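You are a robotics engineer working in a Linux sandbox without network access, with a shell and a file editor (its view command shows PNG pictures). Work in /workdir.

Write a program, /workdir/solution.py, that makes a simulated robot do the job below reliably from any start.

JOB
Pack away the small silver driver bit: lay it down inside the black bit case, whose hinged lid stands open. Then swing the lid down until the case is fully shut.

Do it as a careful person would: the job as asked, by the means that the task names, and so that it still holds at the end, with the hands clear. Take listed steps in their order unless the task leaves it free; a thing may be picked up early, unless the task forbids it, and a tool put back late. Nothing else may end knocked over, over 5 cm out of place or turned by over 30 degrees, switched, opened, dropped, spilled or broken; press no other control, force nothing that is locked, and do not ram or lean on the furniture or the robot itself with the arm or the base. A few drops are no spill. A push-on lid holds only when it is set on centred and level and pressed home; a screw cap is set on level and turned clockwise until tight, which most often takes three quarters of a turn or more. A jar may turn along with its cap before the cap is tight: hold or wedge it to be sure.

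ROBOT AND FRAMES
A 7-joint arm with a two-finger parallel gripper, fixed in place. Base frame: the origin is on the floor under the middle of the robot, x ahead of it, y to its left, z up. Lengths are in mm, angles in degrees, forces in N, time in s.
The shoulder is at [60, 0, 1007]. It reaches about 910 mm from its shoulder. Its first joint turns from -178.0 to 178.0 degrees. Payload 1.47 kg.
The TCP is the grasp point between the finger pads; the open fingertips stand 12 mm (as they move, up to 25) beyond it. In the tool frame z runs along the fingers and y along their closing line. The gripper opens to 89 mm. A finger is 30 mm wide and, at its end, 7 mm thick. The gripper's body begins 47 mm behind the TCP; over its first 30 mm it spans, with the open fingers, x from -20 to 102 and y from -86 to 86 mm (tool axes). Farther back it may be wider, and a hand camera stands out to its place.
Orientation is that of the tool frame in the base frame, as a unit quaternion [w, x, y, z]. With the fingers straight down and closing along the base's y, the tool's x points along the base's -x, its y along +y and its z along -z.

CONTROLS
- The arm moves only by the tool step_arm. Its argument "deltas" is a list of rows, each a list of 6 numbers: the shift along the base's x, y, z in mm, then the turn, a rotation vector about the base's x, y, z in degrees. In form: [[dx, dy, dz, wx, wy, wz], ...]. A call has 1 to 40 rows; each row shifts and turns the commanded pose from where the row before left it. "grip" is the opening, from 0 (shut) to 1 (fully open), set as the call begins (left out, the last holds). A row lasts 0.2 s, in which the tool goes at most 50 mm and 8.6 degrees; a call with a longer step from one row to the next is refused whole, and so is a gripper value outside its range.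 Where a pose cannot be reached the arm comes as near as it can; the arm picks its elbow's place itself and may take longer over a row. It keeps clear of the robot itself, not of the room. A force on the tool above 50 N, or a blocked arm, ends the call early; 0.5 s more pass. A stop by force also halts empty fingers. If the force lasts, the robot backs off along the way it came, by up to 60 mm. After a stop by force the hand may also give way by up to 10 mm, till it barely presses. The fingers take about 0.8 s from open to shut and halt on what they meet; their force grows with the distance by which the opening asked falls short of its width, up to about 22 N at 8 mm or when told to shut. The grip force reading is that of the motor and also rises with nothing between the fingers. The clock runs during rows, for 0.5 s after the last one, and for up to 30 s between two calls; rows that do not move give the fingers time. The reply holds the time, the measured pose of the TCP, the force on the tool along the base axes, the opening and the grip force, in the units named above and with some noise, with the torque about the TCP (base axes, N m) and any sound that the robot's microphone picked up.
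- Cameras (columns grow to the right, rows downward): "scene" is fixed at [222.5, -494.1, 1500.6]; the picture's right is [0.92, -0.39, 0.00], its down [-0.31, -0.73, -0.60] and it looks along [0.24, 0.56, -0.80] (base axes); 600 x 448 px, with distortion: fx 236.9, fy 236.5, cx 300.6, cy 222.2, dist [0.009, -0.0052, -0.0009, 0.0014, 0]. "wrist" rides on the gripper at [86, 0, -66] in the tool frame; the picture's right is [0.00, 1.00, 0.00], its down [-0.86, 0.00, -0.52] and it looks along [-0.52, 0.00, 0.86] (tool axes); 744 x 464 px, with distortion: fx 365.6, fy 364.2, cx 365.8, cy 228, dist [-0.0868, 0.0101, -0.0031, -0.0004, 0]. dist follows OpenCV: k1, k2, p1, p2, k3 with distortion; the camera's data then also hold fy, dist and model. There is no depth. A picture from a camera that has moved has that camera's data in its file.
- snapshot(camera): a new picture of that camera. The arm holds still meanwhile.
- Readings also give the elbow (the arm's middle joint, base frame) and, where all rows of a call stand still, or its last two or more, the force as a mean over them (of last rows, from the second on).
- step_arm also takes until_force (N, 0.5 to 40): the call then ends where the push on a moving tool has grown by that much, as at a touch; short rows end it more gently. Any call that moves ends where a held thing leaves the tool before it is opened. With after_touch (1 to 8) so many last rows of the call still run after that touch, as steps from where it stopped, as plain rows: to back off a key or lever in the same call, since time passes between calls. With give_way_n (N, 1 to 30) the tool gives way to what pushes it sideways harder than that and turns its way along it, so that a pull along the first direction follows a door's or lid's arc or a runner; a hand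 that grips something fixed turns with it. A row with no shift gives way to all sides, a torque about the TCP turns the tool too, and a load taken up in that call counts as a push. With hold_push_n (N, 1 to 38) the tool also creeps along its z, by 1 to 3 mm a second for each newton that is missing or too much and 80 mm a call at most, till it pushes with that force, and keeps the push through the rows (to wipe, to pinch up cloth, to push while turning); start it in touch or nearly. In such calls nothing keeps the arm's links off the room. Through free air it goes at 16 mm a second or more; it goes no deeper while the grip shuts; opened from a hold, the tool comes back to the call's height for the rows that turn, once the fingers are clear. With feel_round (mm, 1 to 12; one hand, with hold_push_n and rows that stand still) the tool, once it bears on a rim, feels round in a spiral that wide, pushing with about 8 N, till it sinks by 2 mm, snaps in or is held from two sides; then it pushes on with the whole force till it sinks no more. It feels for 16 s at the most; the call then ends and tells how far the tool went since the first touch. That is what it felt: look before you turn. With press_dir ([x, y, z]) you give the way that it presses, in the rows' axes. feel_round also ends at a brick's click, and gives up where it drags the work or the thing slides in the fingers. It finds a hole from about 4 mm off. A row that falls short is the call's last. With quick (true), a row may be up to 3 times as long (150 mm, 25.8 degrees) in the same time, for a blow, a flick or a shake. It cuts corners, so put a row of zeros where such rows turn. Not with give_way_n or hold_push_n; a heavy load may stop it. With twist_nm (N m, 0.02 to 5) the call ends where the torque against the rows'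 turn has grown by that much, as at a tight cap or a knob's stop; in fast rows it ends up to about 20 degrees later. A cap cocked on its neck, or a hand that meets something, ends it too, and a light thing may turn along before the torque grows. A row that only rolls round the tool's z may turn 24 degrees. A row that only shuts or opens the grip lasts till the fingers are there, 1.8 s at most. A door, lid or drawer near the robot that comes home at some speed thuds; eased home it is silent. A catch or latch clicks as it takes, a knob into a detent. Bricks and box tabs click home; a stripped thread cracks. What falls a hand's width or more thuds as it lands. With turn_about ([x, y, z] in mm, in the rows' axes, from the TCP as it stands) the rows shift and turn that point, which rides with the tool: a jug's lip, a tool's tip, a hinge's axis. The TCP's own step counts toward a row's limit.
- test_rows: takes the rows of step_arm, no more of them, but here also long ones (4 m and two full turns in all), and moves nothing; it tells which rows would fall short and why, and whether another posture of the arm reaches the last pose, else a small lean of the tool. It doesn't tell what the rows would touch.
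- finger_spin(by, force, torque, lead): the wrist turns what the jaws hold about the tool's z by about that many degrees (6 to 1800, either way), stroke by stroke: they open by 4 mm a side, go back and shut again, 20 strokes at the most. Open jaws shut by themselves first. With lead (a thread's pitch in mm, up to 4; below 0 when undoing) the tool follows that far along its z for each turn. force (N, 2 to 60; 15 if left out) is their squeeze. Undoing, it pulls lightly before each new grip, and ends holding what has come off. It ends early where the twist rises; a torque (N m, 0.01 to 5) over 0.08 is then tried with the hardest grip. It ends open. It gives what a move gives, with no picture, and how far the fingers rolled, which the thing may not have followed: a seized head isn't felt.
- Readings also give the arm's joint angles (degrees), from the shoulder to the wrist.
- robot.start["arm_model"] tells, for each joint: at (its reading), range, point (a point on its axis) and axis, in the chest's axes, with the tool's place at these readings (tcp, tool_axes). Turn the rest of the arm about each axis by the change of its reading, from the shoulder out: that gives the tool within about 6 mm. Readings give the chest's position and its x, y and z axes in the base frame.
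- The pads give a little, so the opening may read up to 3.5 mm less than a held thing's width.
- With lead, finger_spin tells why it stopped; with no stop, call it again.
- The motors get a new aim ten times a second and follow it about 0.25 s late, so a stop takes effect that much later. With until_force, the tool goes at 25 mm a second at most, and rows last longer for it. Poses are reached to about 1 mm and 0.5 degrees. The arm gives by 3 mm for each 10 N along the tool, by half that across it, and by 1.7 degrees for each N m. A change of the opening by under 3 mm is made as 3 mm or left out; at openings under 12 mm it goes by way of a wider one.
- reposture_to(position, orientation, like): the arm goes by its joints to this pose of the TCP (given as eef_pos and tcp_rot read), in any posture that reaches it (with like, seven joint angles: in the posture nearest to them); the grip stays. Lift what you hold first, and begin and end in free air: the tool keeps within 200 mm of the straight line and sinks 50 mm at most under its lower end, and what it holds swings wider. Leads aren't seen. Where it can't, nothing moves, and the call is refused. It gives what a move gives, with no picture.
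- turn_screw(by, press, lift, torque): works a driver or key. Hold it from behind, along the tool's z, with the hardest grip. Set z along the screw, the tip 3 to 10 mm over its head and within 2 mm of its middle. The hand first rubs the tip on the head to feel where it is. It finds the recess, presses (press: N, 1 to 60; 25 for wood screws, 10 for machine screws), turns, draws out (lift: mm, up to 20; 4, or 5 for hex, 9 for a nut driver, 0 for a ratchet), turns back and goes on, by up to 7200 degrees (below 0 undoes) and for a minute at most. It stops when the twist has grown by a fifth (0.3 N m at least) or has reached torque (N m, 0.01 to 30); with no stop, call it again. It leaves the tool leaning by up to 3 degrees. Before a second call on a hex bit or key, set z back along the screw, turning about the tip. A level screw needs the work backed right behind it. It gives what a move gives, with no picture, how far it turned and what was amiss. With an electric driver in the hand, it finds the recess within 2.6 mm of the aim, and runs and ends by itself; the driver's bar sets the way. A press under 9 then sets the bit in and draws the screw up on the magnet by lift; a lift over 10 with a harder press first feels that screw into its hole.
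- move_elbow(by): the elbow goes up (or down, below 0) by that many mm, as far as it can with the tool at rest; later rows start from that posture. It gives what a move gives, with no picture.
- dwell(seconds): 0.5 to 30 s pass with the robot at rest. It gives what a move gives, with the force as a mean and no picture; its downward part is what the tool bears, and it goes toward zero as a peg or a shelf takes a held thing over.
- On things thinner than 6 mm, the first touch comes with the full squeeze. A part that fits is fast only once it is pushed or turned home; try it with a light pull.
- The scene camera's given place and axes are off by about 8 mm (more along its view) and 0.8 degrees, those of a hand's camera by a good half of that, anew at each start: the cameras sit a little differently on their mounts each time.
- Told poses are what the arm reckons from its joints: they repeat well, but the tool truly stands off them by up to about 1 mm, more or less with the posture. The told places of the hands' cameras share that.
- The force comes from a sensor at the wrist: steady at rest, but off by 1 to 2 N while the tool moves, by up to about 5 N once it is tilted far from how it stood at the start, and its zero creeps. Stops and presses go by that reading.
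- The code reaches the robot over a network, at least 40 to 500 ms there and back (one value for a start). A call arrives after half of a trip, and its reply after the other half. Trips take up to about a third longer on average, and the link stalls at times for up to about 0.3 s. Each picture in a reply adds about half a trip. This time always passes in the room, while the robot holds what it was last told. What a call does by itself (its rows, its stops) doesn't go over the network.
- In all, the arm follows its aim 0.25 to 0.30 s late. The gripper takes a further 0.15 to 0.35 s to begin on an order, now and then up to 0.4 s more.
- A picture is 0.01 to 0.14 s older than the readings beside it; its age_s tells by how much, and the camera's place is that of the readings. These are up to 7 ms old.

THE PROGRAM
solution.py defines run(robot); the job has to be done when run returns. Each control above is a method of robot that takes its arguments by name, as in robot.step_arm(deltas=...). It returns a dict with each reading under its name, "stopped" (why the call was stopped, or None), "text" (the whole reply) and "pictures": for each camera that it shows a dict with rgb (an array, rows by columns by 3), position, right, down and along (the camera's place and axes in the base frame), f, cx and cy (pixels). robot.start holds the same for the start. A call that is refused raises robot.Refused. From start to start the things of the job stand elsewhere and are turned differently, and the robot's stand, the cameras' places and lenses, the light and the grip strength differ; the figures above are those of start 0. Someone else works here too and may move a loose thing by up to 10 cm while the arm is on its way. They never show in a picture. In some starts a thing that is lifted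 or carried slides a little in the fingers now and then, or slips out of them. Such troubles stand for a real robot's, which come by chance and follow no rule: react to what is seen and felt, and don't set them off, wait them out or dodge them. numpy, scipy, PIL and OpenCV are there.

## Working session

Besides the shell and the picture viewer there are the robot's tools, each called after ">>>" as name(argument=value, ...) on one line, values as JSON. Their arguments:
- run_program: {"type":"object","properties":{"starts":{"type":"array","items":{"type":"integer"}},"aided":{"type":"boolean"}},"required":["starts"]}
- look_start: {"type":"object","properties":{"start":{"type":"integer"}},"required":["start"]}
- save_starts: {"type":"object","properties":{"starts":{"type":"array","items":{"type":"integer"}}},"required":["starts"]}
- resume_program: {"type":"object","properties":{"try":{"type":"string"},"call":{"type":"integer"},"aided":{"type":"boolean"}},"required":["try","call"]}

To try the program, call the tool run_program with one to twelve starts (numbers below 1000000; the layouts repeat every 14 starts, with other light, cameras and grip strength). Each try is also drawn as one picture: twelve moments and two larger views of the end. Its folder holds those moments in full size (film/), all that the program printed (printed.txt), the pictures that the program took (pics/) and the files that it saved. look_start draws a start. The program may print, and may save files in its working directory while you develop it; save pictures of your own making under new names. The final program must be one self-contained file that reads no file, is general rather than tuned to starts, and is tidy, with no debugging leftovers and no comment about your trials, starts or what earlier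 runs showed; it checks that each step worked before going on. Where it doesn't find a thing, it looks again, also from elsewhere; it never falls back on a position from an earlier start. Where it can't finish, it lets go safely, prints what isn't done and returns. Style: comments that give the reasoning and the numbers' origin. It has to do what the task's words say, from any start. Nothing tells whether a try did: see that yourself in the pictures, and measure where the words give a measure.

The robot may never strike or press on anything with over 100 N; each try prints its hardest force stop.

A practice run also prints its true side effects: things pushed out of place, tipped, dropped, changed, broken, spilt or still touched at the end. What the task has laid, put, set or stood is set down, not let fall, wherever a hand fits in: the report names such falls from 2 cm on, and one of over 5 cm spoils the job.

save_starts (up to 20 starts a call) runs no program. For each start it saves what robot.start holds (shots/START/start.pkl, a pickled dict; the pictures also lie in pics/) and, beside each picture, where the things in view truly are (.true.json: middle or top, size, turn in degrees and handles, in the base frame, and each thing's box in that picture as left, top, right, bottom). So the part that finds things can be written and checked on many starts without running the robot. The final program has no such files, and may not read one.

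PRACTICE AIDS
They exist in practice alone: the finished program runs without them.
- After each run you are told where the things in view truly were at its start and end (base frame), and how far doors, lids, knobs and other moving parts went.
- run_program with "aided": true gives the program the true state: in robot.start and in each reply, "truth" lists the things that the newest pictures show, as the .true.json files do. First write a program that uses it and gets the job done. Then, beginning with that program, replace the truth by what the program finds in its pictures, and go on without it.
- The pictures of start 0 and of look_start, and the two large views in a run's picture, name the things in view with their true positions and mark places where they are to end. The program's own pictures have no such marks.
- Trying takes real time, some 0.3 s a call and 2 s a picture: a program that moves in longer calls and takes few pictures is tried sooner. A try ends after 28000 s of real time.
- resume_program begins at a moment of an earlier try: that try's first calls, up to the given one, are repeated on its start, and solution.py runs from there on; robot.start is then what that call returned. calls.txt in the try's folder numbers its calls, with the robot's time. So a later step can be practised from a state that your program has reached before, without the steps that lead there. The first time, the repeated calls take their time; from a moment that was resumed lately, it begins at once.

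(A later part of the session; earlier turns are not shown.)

```bash
cd /workdir/dev; cat p3_case.py p4_bit.py
```

```text
# ------------------------------------------------------------------ the case

# The case's measures; its x runs along the hinge and its y points at the hinge.
HALF_LENGTH, HALF_WIDTH, RIM, WALL, FLOOR = 85.0, 50.0, 50.0, 7.0, 4.0
LID_THICKNESS, LID_TAB = 14.0, 7.0


@dataclass
class Case:
    foot: np.ndarray    # the middle of its underside
    yaw: float
    lid: float = 90.0   # how far the lid stands open
    fit: float = 0.0    # the share of its outline that the pictures confirm

    @property
    def axes(self):
        return np.column_stack([heading(self.yaw), heading(self.yaw + 90), UP])

    def to_base(self, points):
        return np.asarray(points, float) @ self.axes.T + self.foot

    def to_own(self, points):
        return (points - self.foot) @ self.axes

    @property
    def lid_axes(self):
        """Along the hinge, from the hinge to the lid's free edge, and out of the lid's top."""
        c, s = np.cos(np.radians(self.lid)), np.sin(np.radians(self.lid))
        return self.axes @ np.array([[1, 0, 0], [0, -c, s], [0, s, c]])

    def on_lid(self, points):
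        return np.asarray(points, float) @ self.lid_axes.T + self.to_base([0, HALF_WIDTH, RIM])

    def to_lid(self, points):
        return (points - self.to_base([0, HALF_WIDTH, RIM])) @ self.lid_axes

    def distance_to_lid(self, points):
        halves = np.array([HALF_LENGTH, HALF_WIDTH + LID_TAB / 2, LID_THICKNESS / 2])
        return box_distance(self.to_lid(points) - halves * (0, 1, 1), halves)

    def boxes(self):
        """The corners of body and lid as they look: rounded edges take 2 mm off each outline."""
        x, y = HALF_LENGTH - 2, HALF_WIDTH - 2
        return np.array([self.to_base(box_corners((-x, x), (-y, y), (0, RIM))),
                         self.on_lid(box_corners((-x, x), (2, 2 + 2 * y), (1, LID_THICKNESS - 1)))])

    def gap_to(self, other):
        """How far the body's corners lie from those of another estimate."""
        return float(np.linalg.norm(self.boxes()[0] - other.boxes()[0], axis=1).max())


def darkness(view):
    """1 for black plastic (under a third of the wood's brightness), 0 for wood."""
    return np.clip((0.62 - view.even.max(2)) / 0.3, 0, 1)


def case_guesses(views, bench, count=6):
    """Rough poses at which body and upright lid are dark in all views, and their surroundings not."""
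    grid = Grid(np.mean([view.position for view in views], axis=0), 520, 5)
    darks = [darkness(view) * view.clear for view in views]
    layers = []
    for z in (25, 95, 135):
        seen = np.array([grid.warp(view, view.clear, bench + z) for view in views])
        dark = np.array([grid.warp(view, d, bench + z) for view, d in zip(views, darks)])
        solid = (dark.sum(0) / np.maximum(seen.sum(0), 1)) ** 3
        layers.append(np.where(seen.sum(0) > 0.9, solid - 0.5, 0).astype(np.float32))
    stencil = Grid((0, 0), 130, grid.cell).points(0.0)
    yaws, scores = np.arange(-180, 180, 6.0), []
    for yaw in yaws:
        x, y = np.abs(stencil @ heading(yaw)), stencil @ heading(yaw + 90)
        body = np.maximum(x - HALF_LENGTH, np.abs(y) - HALF_WIDTH)
        lid = np.maximum(x - HALF_LENGTH, np.abs(y - HALF_WIDTH - LID_THICKNESS / 2) - LID_THICKNESS / 2)
        score = 0
        for layer, shape, weight in zip(layers, (body, lid, lid), (0.5, 0.25, 0.25)):
            inside, around = shape < 0, (shape > 6) & (shape < 28)
            kernel = (inside / inside.sum() - around / around.sum()).astype(np.float32)
            score = score + weight * cv2.filter2D(layer, -1, kernel, borderType=cv2.BORDER_CONSTANT)
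        scores.append(score)
    scores = np.array(scores)
    peaks = np.argwhere((scores == ndimage.maximum_filter(scores, 7, mode="wrap")) & (scores > 0.1))
    peaks = sorted(peaks, key=lambda p: -scores[tuple(p)])[:count]
    return [Case(grid.points(bench)[row, column], yaws[k]) for k, row, column in peaks]


def outline(case, view):
    """Points on the case's silhouette, as weights of its 16 corners, and their outward normals."""
    corners = case.boxes()
    u, v, depth = view.project(corners)
    if depth.min() < 20:
        return np.zeros((0, 16)), np.zeros((0, 2))
    pixels, per_mm = np.stack([u, v], -1).astype(np.float32), view.K[0, 0] / depth.mean()
    hulls = [cv2.convexHull(p, returnPoints=False)[:, 0] for p in pixels]
    weights, normals = [], []
    for k, hull in enumerate(hulls):
        other = pixels[1 - k][hulls[1 - k]]
        for a, b in zip(hull, np.roll(hull, -1)):
            side = pixels[k, b] - pixels[k, a]
            length = np.linalg.norm(side) / per_mm
            normal = unit([side[1], -side[0]])
            normal *= np.sign(normal @ (pixels[k, a] - pixels[k].mean(0)))
            for t in np.arange(8, length - 7, 6) / length:  # not on the rounded corners
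                spot = pixels[k, a] + t * side
                if all(cv2.pointPolygonTest(other, (spot + normal * per_mm * out).tolist(), False) < 0
                       for out in (1, 7)):
                    weights.append(np.eye(16)[8 * k + a] * (1 - t) + np.eye(16)[8 * k + b] * t)
                    normals.append(normal)
    return np.reshape(weights, (-1, 16)), np.reshape(normals, (-1, 2))


def outline_edges(case, view, reach):
    """The dark-to-light edge within reach (mm) of each silhouette point that is in sight.

    Gives the points' weights and normals, and each edge's pixel, offset and
    strength: 1 against wood, little against the dark floor.
    """
    weights, normals = outline(case, view)
    if not len(weights):
        return weights, normals, np.zeros((0, 2)), np.zeros(0), np.zeros(0)
    u, v, depth = view.project(weights @ case.boxes().reshape(16, 3))
    steps = np.arange(-reach - 2, reach + 2.1, 0.5)
    us, vs = (a[:, None] + np.outer(normals[:, k] * view.K[0, 0] / depth, steps)
              for k, a in enumerate((u, v)))
    in_sight = sample(view.clear, us, vs).min(1) > 0.99
    shade = sample(cv2.GaussianBlur(view.even.mean(2), (0, 0), 0.8), us, vs)
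    inner, outer = shade[:, :-8], shade[:, 8:]
    rise = (outer - inner) * (inner < 0.6)
    best = (rise * (1 - 0.4 * (steps[4:-4] / reach) ** 2)).argmax(1)
    rows = np.arange(len(best))
    found = np.c_[us[rows, best + 4], vs[rows, best + 4]]
    strength = (np.clip((rise[rows, best] - 0.03) / 0.3, 0, 1)
                * np.clip((outer[rows, best] - 0.45) / 0.2, 0.03, 1))
    return tuple(a[in_sight] for a in (weights, normals, found, steps[best + 4], strength))


def outline_fit(case, views):
    """The share of the silhouette that lies on an edge in the pictures.

    Stretches with no clear edge anywhere near, as against the floor, count for half.
    """
    edges = [outline_edges(case, view, 7) for view in views]
    offset, strength = (np.concatenate([e[k] for e in edges]) for k in (3, 4))
    clear = strength > 0.15
    return float((clear & (np.abs(offset) <= 2.5)).sum() / max(clear.sum() + 0.5 * (~clear).sum(), 30))


def fit_case(case, views, reaches=(16, 12, 8, 5, 4)):
    """Shift and turn the case and swing its lid until its silhouette lies on the pictures' edges."""
    def moved(start, x):
        return Case(start.foot + [x[0], x[1], 0], start.yaw + x[2], start.lid + x[3])

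    def misses(x, start, edges):
        corners = moved(start, x).boxes().reshape(16, 3)
        out = [x / [10, 10, 7, 2]]  # a light pull to the guess, for what no edge pins down
        for view, (weights, normals, found, _, strength) in zip(views, edges):
            u, v, depth = view.project(weights @ corners)
            miss = ((np.c_[u, v] - found) * normals).sum(1) * depth / view.K[0, 0]
            out.append(np.sqrt(strength * np.log1p((miss / 2) ** 2)) * np.sign(miss))
        return np.concatenate(out)

    for reach in reaches:
        edges = [outline_edges(case, view, reach) for view in views]
        # The lid is let go last, or it would swing to the first edge that it meets.
        bounds = np.array([30, 30, 20, 4 if reach < 6 else 0.01])
        case = moved(case, least_squares(misses, np.zeros(4), bounds=(-bounds, bounds),
                                         args=(case, edges)).x)
    case.fit = outline_fit(case, views)
    return case


def find_cases(views, bench):
    """What may be the open case in the views, the best-fitting first."""
    cases = [fit_case(guess, views) for guess in case_guesses(views, bench)]
    return sorted(cases, key=lambda case: -case.fit)


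def lid_stands(case, grid, tops):
    """Whether the height map has a ridge where this case's lid would stand.

    From above, a case turned end for end has nearly the same outline.
    """
    ridge = case.on_lid([(x, 2 * HALF_WIDTH, LID_THICKNESS / 2) for x in range(-70, 71, 10)])
    found = sample(ndimage.maximum_filter(tops, 5), *grid.index(ridge))
    return np.median(np.abs(found - ridge[:, 2])) < 20


# ------------------------------------------------------------------- the bit

BIT_LENGTH, BIT_SHANK, BIT_THICKNESS = 50.0, 37.0, 6.35  # a quarter-inch hexagon with a slim tip


@dataclass
class Bit:
    centre: np.ndarray  # the middle of its shank
    yaw: float          # from the shank to the tip
    score: float = 0.0


def steel_colours(view):
    """Log brightness, blueness and greenness, all 0 for wood; steel is a little bluer."""
    if view.steel is None:
        log = np.log(np.maximum(view.even, 0) + 0.15) - np.log(1.15)
        red, green, blue = cv2.split(cv2.GaussianBlur(log, (0, 0), 0.8))
        view.steel = np.dstack([log.mean(2), 2 * (blue - red), 2 * green - blue - red])
    return view.steel


def bit_likeness(views, centres, yaws):
    """For each view, how much each candidate looks like the bit (up to 1; NaN if out of sight).

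    Steel mirrors the room, so it may be lighter or darker than the ground.  What
    counts is that the whole shank differs from the ground to either side, that
    it is grey, that both sides look alike and that it ends where the bit would.
    """
    along = np.arange(-28.5, 41, 3.0)
    behind, shank, tip, beyond = along < -21, abs(along) < 18, abs(along - 25) < 5, along > 34
    across = np.array([-9.5, -7.5, -2.4, -1.2, 0, 1.2, 2.4, 7.5, 9.5])
    ahead = np.stack([np.cos(np.radians(yaws)), np.sin(np.radians(yaws)), 0 * yaws], -1)
    points = (centres[:, None, None] + ahead[:, None, None] * along[:, None, None]
              + np.cross(UP, ahead)[:, None, None] * across[:, None])
    out = []
    for view in views:
        colour, in_sight = view.read(steel_colours(view), points)
        bar, left, right = colour[:, :, 2:-2], colour[:, :, :2].mean(2), colour[:, :, -2:].mean(2)
        contrast = np.minimum(*(np.linalg.norm(bar - side[:, :, None], axis=-1).mean(2)
                                for side in (left, right)))
        strong = np.maximum(contrast[:, shank].mean(1), 0.02)
        share = np.minimum(contrast / strong[:, None], 1)
        shape = (share[:, shank].mean(1) - 0.7 * share[:, behind].mean(1) - 0.3 * share[:, beyond].mean(1)
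                 + 0.25 * np.minimum(share[:, tip].mean(1), 0.7))
        unlike = np.linalg.norm(left - right, axis=-1)[:, shank].mean(1)
        blueness, greenness = bar[:, shank].mean((1, 2))[:, 1:].T
        tinted = np.maximum(np.abs(blueness - 0.2) - 0.25, 0) + np.maximum(np.abs(greenness) - 0.06, 0)
        score = (np.maximum(shape, 0) * strong / (strong + 0.06 + 0.5 * unlike)
                 / (1 + (tinted / 0.1) ** 2))
        out.append(np.where(in_sight[:, shank].all((1, 2)), score, np.nan))
    return np.array(out)


def bit_guesses(views, z, grid, allowed, count=25):
    """Places and yaws of thin bars at height z, within the grid's allowed cells."""
    width = int(22 / grid.cell) | 1
    odd, seen = [], []
    for view in views:
        laid = grid.warp(view, steel_colours(view), z)[..., :2]
        coarse = np.clip(laid * 60 + 140, 0, 255).astype(np.uint8)
        ground = np.dstack([cv2.medianBlur(np.ascontiguousarray(coarse[..., k]), width) for k in (0, 1)])
        clear = cv2.erode(grid.warp(view, view.clear, z), np.ones((5, 5)))
        odd.append(np.minimum(np.linalg.norm(laid - (ground - 139.5) / 60, axis=2), 0.4) * clear)
        seen.append(clear)
    odd = (sum(odd) / np.maximum(sum(seen), min(2, len(views)))).astype(np.float32)
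    stencil = Grid((0, 0), 20 * grid.cell, grid.cell).points(0.0)
    best, best_yaw = np.zeros_like(odd), np.zeros_like(odd)
    for yaw in np.arange(0, 180, 7.5):
        x, y = np.abs(stencil @ heading(yaw)), np.abs(stencil @ heading(yaw + 90))
        inside = (x < BIT_SHANK / 2) * np.clip((3.5 - y) / grid.cell, 0, 1)
        around = (x < BIT_SHANK / 2) * (y > 6) * (y < 11)
        score = cv2.filter2D(odd, -1, (inside / inside.sum() - around / around.sum()).astype(np.float32))
        best_yaw[score > best] = yaw
        best = np.maximum(best, score)
    best *= allowed
    peaks = np.argwhere((best == ndimage.maximum_filter(best, int(20 / grid.cell))) & (best > 0.04))
    peaks = sorted(peaks, key=lambda p: -best[tuple(p)])[:count]
    places = grid.points(z)
    return [Bit(places[tuple(p)], float(best_yaw[tuple(p)])) for p in peaks]


def fit_bit(bit, views):
    """Move a guess to where it looks most like the bit; the score is the better half of the views'."""
    for slides, shifts, turns in ((np.arange(-12, 13, 3), (-1.5, 0, 1.5), (-5, 0, 5, 175, 180, 185)),
                                  ((-1.5, 0, 1.5), (-0.7, 0, 0.7), (-3, -1.5, 0, 1.5, 3))):
        tries = np.array(list(itertools.product(slides, shifts, turns)), float)
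        centres = bit.centre + tries[:, :1] * heading(bit.yaw) + tries[:, 1:2] * heading(bit.yaw + 90)
        each = bit_likeness(views, centres, bit.yaw + tries[:, 2])
        counted = max(min(2, len(views)), int(np.ceil(0.6 * np.isfinite(each).sum(0).max())))
        scores = np.sort(np.nan_to_num(each), axis=0)[-counted:].mean(0)
        k = scores.argmax()
        bit = Bit(centres[k], float(bit.yaw + tries[k, 2]), float(scores[k]))
    return bit


def refine_bit(bit, views):
    """Lay the bit's outline over what differs from the ground in the views that show it well."""
    each = np.nan_to_num(bit_likeness(views, bit.centre[None], np.array([bit.yaw]))[:, 0])
    patch = Grid((0, 0), 50, 0.5).points(0.0)[70:-70]
    points = patch @ np.array([heading(bit.yaw), heading(bit.yaw + 90), UP]) + bit.centre
    odd = 0
    for view in (view for view, score in zip(views, each) if score >= 0.6 * each.max()):
        colour, in_sight = view.read(steel_colours(view), points)
        sides = colour[8:16].mean(0), colour[-16:-8].mean(0)
        gap = np.minimum(*(np.linalg.norm(colour - side, axis=-1) for side in sides))
        odd = odd + np.minimum(gap, 0.35) * in_sight

    def overlap(x):
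        along = (patch - [x[0], x[1], 0]) @ heading(x[2])
        across = np.abs((patch - [x[0], x[1], 0]) @ heading(x[2] + 90))
        depth = np.minimum(np.where(along < BIT_SHANK / 2, 3.6, 2.2) - across,
                           BIT_LENGTH / 2 - np.abs(along - (BIT_LENGTH - BIT_SHANK) / 2))
        inside, around = np.clip(0.5 + depth, 0, 1), np.clip(4 + depth, 0, 1)
        return (odd * inside).sum() / inside.sum() - (odd * around).sum() / around.sum()

    best = np.array(max(itertools.product(range(-18, 19, 3), (-2, 0, 2), (-4, 0, 4, 176, 180, 184)),
                        key=overlap), float)
    for step in (1, 0.5):
        best = max((best + step * np.array(d) for d in itertools.product((-1.5, 0, 1.5), (-0.7, 0, 0.7),
                                                                        (-1.5, 0, 1.5))), key=overlap)
    return Bit(bit.centre + best[0] * heading(bit.yaw) + best[1] * heading(bit.yaw + 90),
               bit.yaw + best[2], bit.score)


def find_bits(views, ground, grid, allowed=1):
    """What may be the bit lying at the ground's height, likeliest first."""
    guesses = bit_guesses(views, ground + BIT_THICKNESS / 2, grid, allowed)
    return sorted((fit_bit(guess, views) for guess in guesses), key=lambda bit: -bit.score)
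```

```bash
cd /workdir/dev; cat p5_arm.py p6_room.py
```

```text
# ------------------------------------------------------------------- the arm

# A pose is six numbers: the place of the nearly shut fingertips, the bearing of
# the hand's camera side, and the tilt from upright as a level rotation vector.
TIP = 25.0


def pose_axes(poses):
    """The tool's axes at each pose."""
    poses = np.atleast_2d(poses)
    c, s = np.cos(np.radians(poses[:, 3])), np.sin(np.radians(poses[:, 3]))
    upright = np.stack([c, s, 0 * c, s, -c, 0 * c, 0 * c, 0 * c, 0 * c - 1], -1).reshape(-1, 3, 3)
    return Rotation.from_rotvec(np.radians(np.c_[poses[:, 4:], 0 * c])).as_matrix() @ upright


def pose_tcps(poses):
    return np.atleast_2d(poses)[:, :3] - TIP * pose_axes(poses)[:, :, 2]


def placed(points, poses):
    """Tool-frame points in the base frame, one set for each pose."""
    return points @ np.swapaxes(pose_axes(poses), 1, 2) + pose_tcps(poses)[:, None]


def pose_of(tcp, axes, near_yaw):
    """The pose of a tool frame, its bearing taken within half a turn of the one given."""
    tilt = Rotation.align_vectors([axes[:, 2]], [-UP])[0]
    yaw = near_yaw + wrapped(bearing(tilt.inv().apply(axes[:, 0])) - near_yaw)
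    return np.r_[tcp + TIP * axes[:, 2], yaw, np.degrees(tilt.as_rotvec()[:2])]


def shifted(pose, shift):
    return pose + np.r_[shift, 0, 0, 0]


def at_height(pose, z):
    return np.r_[pose[:2], z, pose[3:]]


class Kinematics:
    """The arm's chain as robot.start describes it: what it can reach, and by which way."""

    def __init__(self, start):
        model, chest = start["arm_model"], np.array(start["chest axes"]).T
        origin = np.array(start["chest position"])
        self.at, self.range = np.array(model["at"]), np.array(model["range"])
        self.points = np.array(model["point"]) @ chest.T + origin
        self.pivots = unit(np.array(model["axis"]) @ chest.T)
        self.tcp = chest @ model["tcp"] + origin
        self.axes = Rotation.from_matrix(chest @ np.array(model["tool_axes"]).T).as_matrix()
        self.shoulder = self.points[0]

    def azimuth(self, points):
        offset = np.asarray(points)[..., :2] - self.shoulder[:2]
        return np.degrees(np.arctan2(offset[..., 1], offset[..., 0]))

    def radius(self, points):
        return np.linalg.norm(np.asarray(points)[..., :2] - self.shoulder[:2], axis=-1)

    def polar(self, azimuth, radius, z):
        return level(self.shoulder) + radius * heading(azimuth) + z * UP

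    def forward(self, joints):
        """TCP, tool axes, and a point and direction of each joint's axis, for rows of angles."""
        spin, shift = np.tile(np.eye(3), (len(joints), 1, 1)), np.zeros((len(joints), 3))
        points, pivots = [], []
        for angle, point, pivot in zip(np.radians(joints - self.at).T, self.points, self.pivots):
            points.append(spin @ point + shift)
            pivots.append(spin @ pivot)
            spin = spin @ Rotation.from_rotvec(np.outer(angle, pivot)).as_matrix()
            shift = points[-1] - spin @ point
        return spin @ self.tcp + shift, spin @ self.axes, np.stack(points, 1), np.stack(pivots, 1)

    def solve(self, poses):
        """Whether each pose is in reach with the elbow up, and the joint angles there."""
        tcps, axes, azimuth = pose_tcps(poses), pose_axes(poses), self.azimuth(poses)
        joints = np.tile([0, 20, 0, 75, 0, 70, 0.0], (len(poses), 1))
        joints[:, 0], joints[:, 6] = azimuth, azimuth - poses[:, 3]
        free, lever = [0, 1, 3, 4, 5, 6], 200.0  # the lever puts turns on a par with shifts
        for _ in range(16):
            tcp, own, points, pivots = self.forward(joints)
            miss = np.c_[tcps - tcp, lever * Rotation.from_matrix(axes @ np.swapaxes(own, 1, 2)).as_rotvec()]
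            slope = np.concatenate([np.cross(pivots, tcp[:, None] - points), lever * pivots], 2)[:, free]
            step = np.degrees(np.linalg.solve(slope @ np.swapaxes(slope, 1, 2) + 30 * np.eye(6),
                                              slope @ miss[..., None])[..., 0])
            joints[:, free] += step / np.maximum(1, np.abs(step).max(1, keepdims=True) / 20)
            joints[:, 3] = np.maximum(joints[:, 3], 36)  # the arm is stretched at 23 degrees
        within = (joints > self.range[:, 0] + 6) & (joints < self.range[:, 1] - 6)
        # The last joint's range is kept by the choice of the hand's bearing.
        return (np.linalg.norm(miss, axis=1) < 1) & within[:, :6].all(1), joints

    def leaned(self, poses):
        """The poses with the fingers leaning outward as far as the reach calls for, or None.

        Leaning brings the wrist nearer to the shoulder, by about 4 mm a degree.
        """
        azimuth = np.radians(self.azimuth(poses))
        per_degree = np.c_[np.zeros((len(poses), 4)), np.sin(azimuth), -np.cos(azimuth)]
        low, high = np.zeros(len(poses)), np.where(self.solve(poses)[0], 0.0, 48.0)
        for _ in range(6 if high.any() else 0):
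            middle = (low + high) / 2
            reached = self.solve(poses + per_degree * middle[:, None])[0]
            low, high = np.where(reached, low, middle), np.where(reached, middle, high)
        poses = poses + per_degree * high[:, None]
        return poses if self.solve(poses)[0].all() else None

    def route(self, *stops, step=12.0):
        """Reachable poses from stop to stop, in arcs about the shoulder's axis, or None.

        Steps are kept to the given length and to 4 degrees, well within a row's limits.
        """
        poses = [stops[0]]
        for a, b in zip(stops, stops[1:]):
            count = int(max(np.linalg.norm(b[:3] - a[:3]) / step, np.linalg.norm(b[3:] - a[3:]) / 4)) + 1
            ends = np.array([[self.azimuth(p), self.radius(p), *p[2:]] for p in (a, b)])
            poses += [np.r_[self.polar(*p[:3]), p[3:]] for p in np.linspace(*ends, count + 1)[1:]]
        return self.leaned(np.array(poses))


class Arm:
    """The robot's controls in terms of poses."""

    def __init__(self, robot):
        self.robot, self.state = robot, robot.start
        self.kinematics = Kinematics(robot.start)
        self.mount = np.zeros(6)
        picture = robot.start["pictures"]["wrist"]
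        self.camera_place = (picture["position"] - self.tcp) @ self.axes
        self.camera_axes = self.axes.T @ np.column_stack([picture[k] for k in ("right", "down", "along")])

    @property
    def tcp(self):
        return np.array(self.state["eef_pos"], float)

    @property
    def axes(self):
        return Rotation.from_quat(np.roll(self.state["tcp_rot"], -1)).as_matrix()

    @property
    def opening(self):
        return float(self.state["grip_width"])

    @property
    def pose(self):
        joints = self.state["joint angles"]
        return pose_of(self.tcp, self.axes, self.kinematics.azimuth(self.tcp) - joints[6])

    def follow(self, poses, guard=None):
        """Go through the poses; with a guard, stop at a touch of that force.  True if it arrived."""
        options = {} if guard is None else {"until_force": guard}
        for first in range(0, len(poses), 38):  # a call takes 40 rows
            part = poses[first:first + 38]
            tcps = np.vstack([self.tcp, pose_tcps(part)])
            axes = np.concatenate([self.axes[None], pose_axes(part)])
            turns = Rotation.from_matrix(axes[1:] @ np.swapaxes(axes[:-1], 1, 2)).as_rotvec(degrees=True)
            rows = np.c_[np.diff(tcps, axis=0), turns].tolist()
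            self.state = self.robot.step_arm(deltas=rows + [[0.0] * 6], **options)
            if self.state["stopped"] or np.linalg.norm(self.tcp - tcps[-1]) > 3:
                return False
        return True

    def go(self, *stops, guard=None, step=12.0):
        poses = self.kinematics.route(self.pose, *stops, step=step)
        return poses is not None and self.follow(poses[1:], guard)

    def swing(self, pose):
        """Go to a pose high over the bench by the joints, which sets the elbow upright as well."""
        pose = self.kinematics.route(pose)[0]
        orientation = np.roll(Rotation.from_matrix(pose_axes(pose)[0]).as_quat(), 1)
        try:
            self.state = self.robot.reposture_to(position=pose_tcps(pose)[0].tolist(),
                                                 orientation=orientation.tolist(),
                                                 like=self.kinematics.solve(pose[None])[1][0].tolist())
        except self.robot.Refused:
            print("REFUSED", self.kinematics.solve(pose[None])[1][0].round())
            self.go(pose, step=30)

    def set_opening(self, opening):
        """Drive the fingers to that gap; five still rows give them time to get there."""
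        self.state = self.robot.step_arm(deltas=[[0.0] * 6] * 5, grip=opening / FULL_OPENING)

    def look(self):
        view = View(self.robot.snapshot(camera="wrist")["pictures"]["wrist"],
                    (self.tcp, self.axes, self.opening))
        view.remount(self.mount)
        return view

    def viewpoint(self, eye, target, roll=0.0):
        """The pose that has the camera at the eye, looking at the target, fingers toward the base."""
        azimuth, along = self.kinematics.azimuth(eye), unit(target - eye)
        right = unit(np.cross(-heading(azimuth + roll), along))
        axes = Rotation.from_matrix(
            np.column_stack([right, np.cross(along, right), along]) @ self.camera_axes.T).as_matrix()
        return pose_of(eye - axes @ self.camera_place, axes, azimuth)


# ----------------------------------------------------------------- clearance

class Room:
    """What stands on the bench: the case by its measures, all else by the height map."""

    LAYER, FAR = 4.0, 40.0  # the field's spacing in height, and the distance that is plenty
    LOW = 20.0              # lower relief is mostly shadow, which the map draws as a swell

    def __init__(self, bench, grid, tops, case):
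        self.bench, self.grid, self.case = bench, grid, case
        # The map blurs the case by some 10 mm and its lid's top by 25 mm; both are cut out.
        own = case.to_own(grid.points(bench))[..., :2]
        body = box_distance(own, (HALF_LENGTH, HALF_WIDTH))
        lid = box_distance(own - (0, HALF_WIDTH + LID_THICKNESS / 2), (HALF_LENGTH, LID_THICKNESS / 2))
        self.relief = np.where((np.minimum(body, lid) < 10) | ((lid < 25) & (tops > bench + 110)),
                               0, tops - bench).astype(np.float32)
        layers = []
        for z in np.arange(0, LEVELS[-1] + self.FAR, self.LAYER):
            solid = (self.relief >= max(z, self.LOW)).astype(np.uint8)
            outside, inside = (cv2.distanceTransform(mask, cv2.DIST_L2, 5) for mask in (1 - solid, solid))
            level_gap = np.minimum(np.where(solid, 0.5 - inside, outside - 0.5), 99) * grid.cell
            layers.append(np.maximum(level_gap, z - self.relief, where=solid > 0, out=level_gap))
        layers = np.array(layers)
        self.field = np.minimum(layers, self.FAR)
        for k in range(1, int(self.FAR / self.LAYER)):
            np.minimum(self.field[k:], np.hypot(np.maximum(layers[:-k], 0), k * self.LAYER),
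                       out=self.field[k:])

    def distance(self, points, lid=True):
        """How far points are from the nearest thing; the bench and the case's floor don't count."""
        column, row = self.grid.index(points)
        gap = ndimage.map_coordinates(self.field, [(points[..., 2] - self.bench) / self.LAYER, row, column],
                                      order=1, mode="nearest")
        own = self.case.to_own(points)
        rim = np.abs(box_distance(own[..., :2], (HALF_LENGTH - WALL / 2, HALF_WIDTH - WALL / 2)))
        gap = np.minimum(gap, box_distance(np.stack([rim, own[..., 2]], -1), (WALL / 2, RIM)))
        return np.minimum(gap, self.case.distance_to_lid(points)) if lid else gap

    def clearance(self, points, poses, lid=True):
        """The least distance of the tool-frame points from any thing, at each pose."""
        return np.concatenate([self.distance(placed(points, poses[k:k + 200]), lid).min(1)
                               for k in range(0, len(poses), 200)])


def crowding(clearance):
    """The cost of passing near a thing.  The map is good to about 4 mm and draws things too wide."""
    cost = 0.1 * np.maximum(30 - clearance, 0) + np.maximum(10 - clearance, 0) + 3 * np.maximum(4 - clearance, 0)
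    return np.where(clearance > -4, cost, np.inf)
```

```bash
cd /workdir/dev; cat p7_plan.py
```

```text
# ------------------------------------------------------------------ planning

OVER_LID = 190.0        # a fingertip height that clears the upright lid (157 mm) with the bit in hand
RELEASE_OPENING = 12.5  # smaller openings are reached by way of a wider one


@dataclass
class Grasp:
    pose: np.ndarray
    opening: float
    pitch: float
    roll: float
    held: np.ndarray  # points round the held bit in the tool frame, with room for it to slide


def choices(*ranges):
    """Every combination of the values, as one array for each range."""
    return np.array(list(itertools.product(*ranges)), float).T


def lowest_point(poses, opening):
    """The height of the fingers' lowest corner at each pose."""
    corners = np.vstack([box_corners(*box) for box in finger_boxes(opening)])
    return placed(corners, poses)[..., 2].min(1)


def standing_poses(kinematics, spots, yaws, pitches, rolls, opening):
    """Poses with the fingers standing on the ground at each spot, and which are in reach.

    Pitch tilts the hand along the fingers' width, with their +x corner going
    down; roll tilts it along their closing line.
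    """
    azimuth = kinematics.azimuth(spots)
    c, s = np.cos(np.radians(yaws)), np.sin(np.radians(yaws))
    poses = np.c_[spots, azimuth + wrapped(yaws - azimuth), rolls * c - pitches * s, rolls * s + pitches * c]
    poses[:, 2] += spots[:, 2] - lowest_point(poses, opening)
    reached, joints = kinematics.solve(poses)
    return poses, reached & (np.abs(joints[:, 6]) < kinematics.range[6, 1] - 10)


def way_up(kinematics, room, pose):
    """The stops from a pose among the things to the free air: straight up, then up and inward."""
    gate = kinematics.polar(kinematics.azimuth(pose), min(kinematics.radius(pose), 480),
                            kinematics.shoulder[2] + 250)
    return at_height(pose, max(pose[2], room.bench + OVER_LID)), np.r_[gate, pose[3], 0, 0]


def cheapest(kinematics, room, points, poses, costs, tries=15):
    """Index and cost of the best pose, counting how near things come on the way to it.

    An infinite cost marks a pose that is out of the question.
    """
    at_pose, usable = costs.copy(), np.isfinite(costs)
    if usable.any():
        at_pose[usable] += crowding(room.clearance(points, poses[usable]))
    best, least = None, np.inf
    for k in np.argsort(at_pose)[:tries]:
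        if at_pose[k] >= least:
            break
        route = kinematics.route(poses[k], *way_up(kinematics, room, poses[k]))
        total = np.inf if route is None else costs[k] + crowding(room.clearance(points, route).min())
        if total < least:
            best, least = k, total
    return best, least


def plan_grasp(kinematics, room, bit):
    """How to pinch the bit across its shank: upright and in the middle, as far as there is room.

    The pads must reach below the shank's widest line, 3 mm over the ground.
    Pitch doesn't hinder that, but a roll of over 8 degrees lifts one pad too far.
    Fingers that are a little askew turn the bit square as they shut.
    """
    side, skew, slide, pitch, roll = choices((0, 180), (0, -12, 12), (0, -5, 5, -10, 10),
                                             range(-28, 29, 7), (0, -4, 4, -7, 7))
    # A pitched hand grips with its low corner, so that is what goes to the shank's middle.
    along = slide - np.clip(pitch, -8, 8) * np.cos(np.radians(side))
    spots = bit.centre - UP * BIT_THICKNESS / 2 + np.outer(along, heading(bit.yaw))
    costs = 0.2 * np.abs(skew) + 0.25 * np.abs(slide) + 0.2 * np.abs(pitch - 7) + 0.15 * roll ** 2
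    best, least = None, np.inf
    for opening, extra in ((20.0, 0), (15.0, 2 + np.abs(skew))):
        poses, usable = standing_poses(kinematics, spots, bit.yaw + side + skew, pitch, roll, opening)
        k, cost = cheapest(kinematics, room, hand_points(opening), poses, np.where(usable, costs + extra, np.inf))
        if cost < least:
            around = box_points((-BIT_SHANK / 2 - 5, BIT_LENGTH - BIT_SHANK / 2 + 5), (-4, 4), (-3, 4), 8)
            square = turn(UP, bit.yaw + skew[k])
            held = (around @ square.T + bit.centre - pose_tcps(poses[k])) @ pose_axes(poses[k])[0]
            best, least = Grasp(poses[k], opening, pitch[k], roll[k], held), cost
            best.info = (opening, side[k], skew[k], slide[k], pitch[k], roll[k], round(float(cost), 1))
    return best


def plan_place(kinematics, room, grasp):
    """The pose at which to lay the held bit on the case's floor, well clear of lid and walls."""
    case = room.case
    x, y, yaw, nod, roll = choices((0, -25, 25), (6, 0, -6, -12), range(180, 361, 10),
                                   (0, -6, 6, -12, 12), range(-15, 16, 5))
    spots = case.to_base(np.c_[x, y, np.full(len(x), FLOOR)])
    poses, usable = standing_poses(kinematics, spots, case.yaw + yaw, grasp.pitch + nod, roll, RELEASE_OPENING)
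    # The bit should lie level as it is let go, and be turned little on its way.
    costs = (0.04 * np.abs(x) + 0.05 * np.abs(y) + 0.3 * np.abs(nod) + 0.1 * np.abs(roll)
             + 0.015 * np.abs(poses[:, 3] - grasp.pose[3]))
    points = np.vstack([hand_points(RELEASE_OPENING), grasp.held])
    k, cost = cheapest(kinematics, room, points, poses, np.where(usable, costs, np.inf))
    print('place', None if k is None else (x[k], y[k], yaw[k], nod[k], roll[k], round(float(cost), 1), room.clearance(points, poses[k:k+1]).round(1)))
    return None if k is None else poses[k]


def plan_carry(kinematics, room, grasp, start, place):
    """The height at which to carry the bit: as low as is clear, so that a slip is a short fall."""
    points = np.vstack([hand_points(BIT_THICKNESS), grasp.held])

    def cost(z):
        route = kinematics.route(at_height(start, z), at_height(place, z))
        return np.inf if route is None else crowding(room.clearance(points, route).min()) + 0.02 * z

    return min(room.bench + np.arange(RIM + 15, OVER_LID + 31, 15), key=cost)


def lid_swing(kinematics, case, along, radius, yaw):
    """Poses at which the shut fingers just touch the lid's top, from upright to nearly shut."""
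    lids = [replace(case, lid=angle) for angle in np.linspace(case.lid, 10, 11)]
    poses = np.array([np.r_[lid.on_lid([along, radius, LID_THICKNESS]), yaw, 0, 0] for lid in lids])
    fingers = hand_points(0.0)
    fingers = fingers[fingers[:, 2] > -20]
    for _ in range(2):  # leaning moves the touching point, and that changes the lean
        poses = kinematics.leaned(poses)
        if poses is None:
            return None, lids
        for pose, lid, points in zip(poses, lids, placed(fingers, poses)):
            own = lid.to_lid(points)
            pose[:3] += lid.lid_axes[:, 2] * (LID_THICKNESS - own[own[:, 1] < 2 * HALF_WIDTH + 4, 2].min())
    return kinematics.leaned(poses), lids


def plan_push(kinematics, room):
    """Poses for pushing the lid over, the first of them 18 mm behind it.

    The fingers push 25 mm below the lid's free edge, near its middle: there the
    hand's body stays above the lid, and the last press falls within the case's foot.
    """
    case, points = room.case, hand_points(0.0)
    body = points[points[:, 2] <= -20]
    best, least = None, np.inf
    for along, twist in itertools.product((0, -35, 35), range(-150, 151, 30)):
        swing, lids = lid_swing(kinematics, case, along, 2 * HALF_WIDTH - 25, kinematics.azimuth(case.foot) + twist)
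        if swing is None:
            continue
        behind = shifted(swing[0], 18 * case.lid_axes[:, 2])
        entry = kinematics.route(behind, *way_up(kinematics, room, behind))
        if entry is None:
            continue
        gap = min(room.clearance(points, entry).min(), room.clearance(points, swing, lid=False).min(),
                  *(lid.distance_to_lid(near).min() for lid, near in zip(lids, placed(body, swing))))
        cost = crowding(gap) + 0.03 * abs(along) + 0.003 * abs(twist) + 0.1 * np.linalg.norm(entry[0, 4:])
        if cost < least:
            best, least = np.vstack([entry[0], swing]), cost
            info = (along, twist, round(gap, 1), round(float(cost), 1), np.linalg.norm(entry[0, 4:]).round())
    print('push', info)
    return best
```

```bash
cd /workdir/dev; cat p8_job.py devrun.py
```

```text
# ------------------------------------------------------------------- the job

class Setback(Exception):
    """A step didn't work, or things are no longer where they were seen."""


# The camera's stations over a spot: distance from the shoulder's axis, degrees to
# the side, and the picture's roll.  They span what the arm reaches at that height;
# turning the camera between pictures is what makes its mounting error show.
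RING = ((600, 16, 30), (495, 14, 15), (470, 0, 0), (495, -14, -15), (600, -16, -30),
        (640, -5, -10), (640, 5, 10))
EYE_HEIGHT = 365.0  # over the shoulder: about as high as the arm holds the camera over the bench
TRAVEL_GUARD, TOUCH = 6.0, 2.5  # N; the force reading is off by up to 2 N while moving


class Job:
    def __init__(self, robot):
        self.arm = Arm(robot)
        self.kinematics = self.arm.kinematics
        self.high_views = []  # the latest pictures from above, for calibration and for the wood's colour
        self.bench = self.room = self.bit = None

    # ---- looking

    def look_from(self, eye, target, roll):
        """A picture from high up; a station that is out of reach is drawn in toward the base."""
        inward = -heading(self.kinematics.azimuth(eye))
        for pull in range(0, 400, 20):
            pose = self.arm.viewpoint(eye + pull * inward, target, roll)
            if self.kinematics.solve(pose[None])[0][0]:
                break
        self.arm.swing(pose)
        self.high_views = self.high_views[-11:] + [self.arm.look()]
        return self.high_views[-1]

    def gauge(self):
        """Calibrate the camera and measure the bench's height with the pictures from above."""
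        self.arm.mount = calibrate(self.high_views)
        for view in self.high_views:
            view.remount(self.arm.mount)
        self.bench = bench_height(self.high_views)
        even_out(self.high_views, self.bench)

    def search(self):
        """Sweep the camera round the robot, following the pale bench, until the case is found."""
        arm, polar, shoulder = self.arm, self.kinematics.polar, self.kinematics.shoulder[2]
        start = float(self.kinematics.azimuth(arm.tcp))
        arm.go(at_height(arm.pose, max(arm.pose[2], shoulder + 250)), step=30)
        arm.swing(np.r_[polar(start, 350, shoulder + 280), start, 0, 0])
        start, views = np.clip(start, -60, 60), {}
        while True:
            ends = [k for k in ((min(views) - 1, max(views) + 1) if views else (0,)) if abs(start + 20 * k) < 115]
            if not ends:
                raise Setback("the open case is nowhere to be seen")
            # The picture's right half looks on toward lower azimuths, its left half toward higher.
            k = ends[0] if len(ends) == 1 else max(
                ends, key=lambda k: np.array_split(views[k - np.sign(k)].grey, 2, axis=1)[k < 0].mean())
            near, far = ((500, 620), (570, 570))[k % 2]
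            views[k] = self.look_from(polar(start + 20 * k, near, shoulder + EYE_HEIGHT),
                                      polar(start + 20 * k, far, shoulder - 90), 15 * (k % 3 - 1))
            if len(views) >= 5:
                self.gauge()
                recent = self.high_views[-7:]
                cases = find_cases(recent, self.bench)
                if cases and cases[0].fit > 0.6:
                    bits = find_bits(recent, self.bench, Grid(cases[0].foot, 350, 1.25))
                    return cases[0].foot, bits[0].centre if bits and bits[0].score > 0.6 else cases[0].foot

    def ring(self, spot):
        azimuth, z = self.kinematics.azimuth(spot), self.kinematics.shoulder[2] + EYE_HEIGHT
        target = level(spot) + UP * self.bench - 30 * heading(azimuth)  # keeps the spot clear of the fingers
        return [self.look_from(self.kinematics.polar(azimuth + side, radius, z), target, roll)
                for radius, side, roll in RING]

    def survey(self, spot):
        """Photograph the surroundings of the spot afresh; map them and find the case and the bit."""
        views = self.ring(spot)
        self.gauge()
        measure_heights(views, self.bench)
        grid = Grid(spot, 420, 3)
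        tops = height_map(views, self.bench, grid)
        cases = [case for case in find_cases(views, self.bench) if case.fit > 0.5 and lid_stands(case, grid, tops)]
        if not cases:
            raise Setback("the open case isn't where it was")
        self.room = Room(self.bench, grid, tops, cases[0])
        fine = Grid(spot, 330, 1.25)
        low = sample(self.room.relief, *grid.index(fine.points(0.0))) < Room.LOW
        bits = find_bits(views, self.bench, fine, low)
        print("bits", [round(b.score, 2) for b in bits[:3]], "case", round(cases[0].fit, 2), "bench", self.bench, self.arm.mount.round(1))
        self.bit = refine_bit(bits[0], views) if bits and bits[0].score > 0.6 else None
        LOG("survey", self, views)

    def glance(self):
        """A picture from wherever the hand is."""
        view = self.arm.look()
        even_out(self.high_views + [view], self.bench)
        return view

    def bit_near(self, views, spot, ground, reach):
        """The bit, if the pictures show it within reach of the spot."""
        grid = Grid(spot, reach + 45, 0.8)
        near = np.linalg.norm(level_offsets(grid.points(ground), spot), axis=-1) < reach
        bits = find_bits(views, ground, grid, near)
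        print("  near", [round(b.score, 2) for b in bits[:3]])
        return refine_bit(bits[0], views) if bits and bits[0].score > 0.4 else None

    # ---- moving

    def travel(self, *stops):
        if not self.arm.go(*stops, guard=TRAVEL_GUARD):
            raise Setback("the hand was stopped on its way")

    def rise(self):
        """Straight up out of the things, then on into the free air."""
        self.arm.go(*way_up(self.kinematics, self.room, self.arm.pose), step=20)

    def touch_down(self, pose, force=TOUCH):
        """Lower the fingers to the ground that the pose stands on; gives how far over the pose they stop."""
        self.arm.go(shifted(pose, -6 * UP), guard=force, step=5)
        return self.arm.pose[2] - pose[2]

    @property
    def holding(self):
        # The shank is 6.4 to 7.3 mm wide and the pads give by up to 3.5 mm; empty fingers read 0.
        return 2.0 < self.arm.opening < 9.0

    # ---- the steps

    def pick_up(self):
        arm, bit = self.arm, self.bit
        grasp = plan_grasp(self.kinematics, self.room, bit)
        place = grasp and plan_place(self.kinematics, self.room, grasp)
        if place is None:
            raise Setback("there is no room for the hand at the bit or in the case")
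        print("grasp", grasp.info)
        over, gate = way_up(self.kinematics, self.room, grasp.pose)
        arm.swing(gate)
        arm.set_opening(grasp.opening)
        for stop in (over, shifted(grasp.pose, 35 * UP)):
            self.travel(stop)
            view = self.glance()
            LOG("glance", self, [view])
            seen = self.bit_near([view], bit.centre, self.bench, 25)
            if seen is None:
                raise Setback("the bit isn't where it was")
            print("  shift", (seen.centre - bit.centre).round(1), round(wrapped(seen.yaw - bit.yaw), 1))
        across = heading(bit.yaw + 90)
        grasp.pose = shifted(grasp.pose, across * ((seen.centre - bit.centre) @ across))
        self.travel(shifted(grasp.pose, 20 * UP))
        short = self.touch_down(grasp.pose)
        print("  touch", round(short, 1))
        if short > 4:
            raise Setback("the fingers were stopped short of the bench")
        # A slight press keeps the lower fingertip on the bench while it shuts.
        arm.go(shifted(arm.pose, -(1 + 0.25 * abs(grasp.roll)) * UP))
        arm.set_opening(0)
        print("  width", arm.opening)
        if not self.holding:
            raise Setback("the fingers shut on nothing")
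        return grasp, place

    def lay_down(self, grasp, place):
        arm = self.arm
        z = plan_carry(self.kinematics, self.room, grasp, grasp.pose, place)
        self.travel(at_height(grasp.pose, z))
        LOG("glance", self, [self.glance()])
        self.travel(at_height(place, z))
        LOG("glance", self, [self.glance()])
        self.travel(shifted(place, 20 * UP))
        short = self.touch_down(place)
        print("  lay", round(short, 1), arm.opening)
        LOG("glance", self, [self.glance()])
        arm.set_opening(RELEASE_OPENING)
        views = []
        for z in (110, OVER_LID):
            arm.go(at_height(place, self.bench + z))
            views.append(self.glance())
        LOG("laid", self, views)
        print("  in case", self.bit_near(views, place[:3], self.bench + FLOOR, 30))

    def shut_lid(self):
        arm, case = self.arm, self.room.case
        push = plan_push(self.kinematics, self.room)
        if push is None:
            raise Setback("there is no room for the hand behind the lid")
        over, gate = way_up(self.kinematics, self.room, push[0])
        self.rise()
        arm.swing(gate)
        arm.set_opening(0)
        self.travel(over)
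        LOG("glance", self, [self.glance()])
        self.travel(*push)
        top = self.bench + RIM + LID_THICKNESS
        home = shifted(push[-1], (top - lowest_point(push[-1], 0.0)[0]) * UP)
        print("  lid", round(self.touch_down(home, 8.0), 1), arm.state["contact_force"])
        self.rise()
        view = self.look_from(level(case.foot) + UP * (self.kinematics.shoulder[2] + EYE_HEIGHT) - 60 * heading(self.kinematics.azimuth(case.foot)), case.foot, 0)
        even_out(self.high_views, self.bench)
        LOG("shut", self, [view])
        print("  shut fit", outline_fit(replace(case, lid=0), [view]), outline_fit(case, [view]))


def level_offsets(points, spot):
    return (points - spot)[..., :2]


def run(robot):
    job = Job(robot)
    case, bit = job.search()
    job.survey((case + bit) / 2)
    for _ in range(3):
        try:
            job.lay_down(*job.pick_up())
            break
        except Setback as setback:
            print("SETBACK", setback)
            if job.holding:
                return
            job.rise()
            job.arm.set_opening(FULL_OPENING)
            job.survey((job.room.case.foot + job.bit.centre) / 2)
    job.shut_lid()
# dev wrapper: logs truth changes and stores views
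import glob,pickle,time
_REC=[];_T={}
def LOG(tag,job,views):
    rec=dict(tag=tag,truth=dict(_T),mount=job.arm.mount,bench=job.bench,case=job.room and vars(job.room.case),bit=job.bit and vars(job.bit),
        views=[(v._pic,v.hand,(v.rgb[200,300]+1e-3)/(v.even[200,300]+1e-5) if False else float(0)) for v in views])
    rec['views']=[(v._pic,v.hand,v.rgb.reshape(-1,3).mean(0)/v.even.reshape(-1,3).mean(0)) for v in views]
    _REC.append(rec)
    if tag=='survey' and 'bit case_in' in _T and job.room:
        tc=_T['bit case_in'];c=job.room.case;s='  ERR case %s %.1f lid %.1f'%((c.foot[:2]-tc['top'][:2]).round(1),wrapped(c.yaw-tc['yaw']),c.lid)
        tb=_T.get('driver bit')
        if tb and job.bit: s+=' bit %s %.1f'%((job.bit.centre+6.5*heading(job.bit.yaw)-tb['centre'])[:2].round(1),wrapped(job.bit.yaw-tb['yaw']))
        print(s)
for f in sorted(glob.glob('/workdir/dev/p[0-9]_*.py')): exec(compile(open(f).read(),f,'exec'))
np.set_printoptions(legacy='1.25',suppress=True)
_init=View.__init__
def _i(self,picture,hand=None): _init(self,picture,hand);self._pic=picture
View.__init__=_i
class Proxy:
    def __init__(s,r): s.r=r;s.start=r.start;s.Refused=r.Refused;s.n=0;s.p=None;s.t=0;s.note(r.start,'start')
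    def note(s,r,name):
        if 'eef_pos' in r: s.p=r['eef_pos'];s.t=r['clock']
        for l in (r.get('text') or '').split('\n'):
            if 'heard' in l or 'reach' in l: print('   [%d %s] %s'%(s.n,name,l[:150]))
        if r.get('stopped') and 'as was asked' not in r['stopped']: print('   [%d] STOP'%s.n,r['stopped'][:200],s.p)
        seen=set()
        for t in r.get('truth') or []:
            k=t['name']+('_in' if 'top' in t else '')
            if k in ('battery pack',) or 'centre' not in t: _T[k]=t;continue
            o=_T.get(k)
            if o and 'centre' in o and k not in('bit case lid',) and np.linalg.norm(np.subtract(o['centre'],t['centre']))>4:
                if k!='driver bit' or np.linalg.norm(np.subtract(t['centre'],s.p))>45: print('   [%d t=%s] MOVED'%(s.n,s.t),k,o['centre'],o.get('yaw'),'->',t['centre'],t.get('yaw'),'tcp',s.p)
            _T[k]=t
    def __getattr__(s,name):
        f=getattr(s.r,name)
        def g(**k):
            r=f(**k);s.n+=1;s.note(r,name);return r
        return g
_run=run
def run(robot):
    try: _run(Proxy(robot))
    finally: pickle.dump(_REC,open('rec.pkl','wb'))
```

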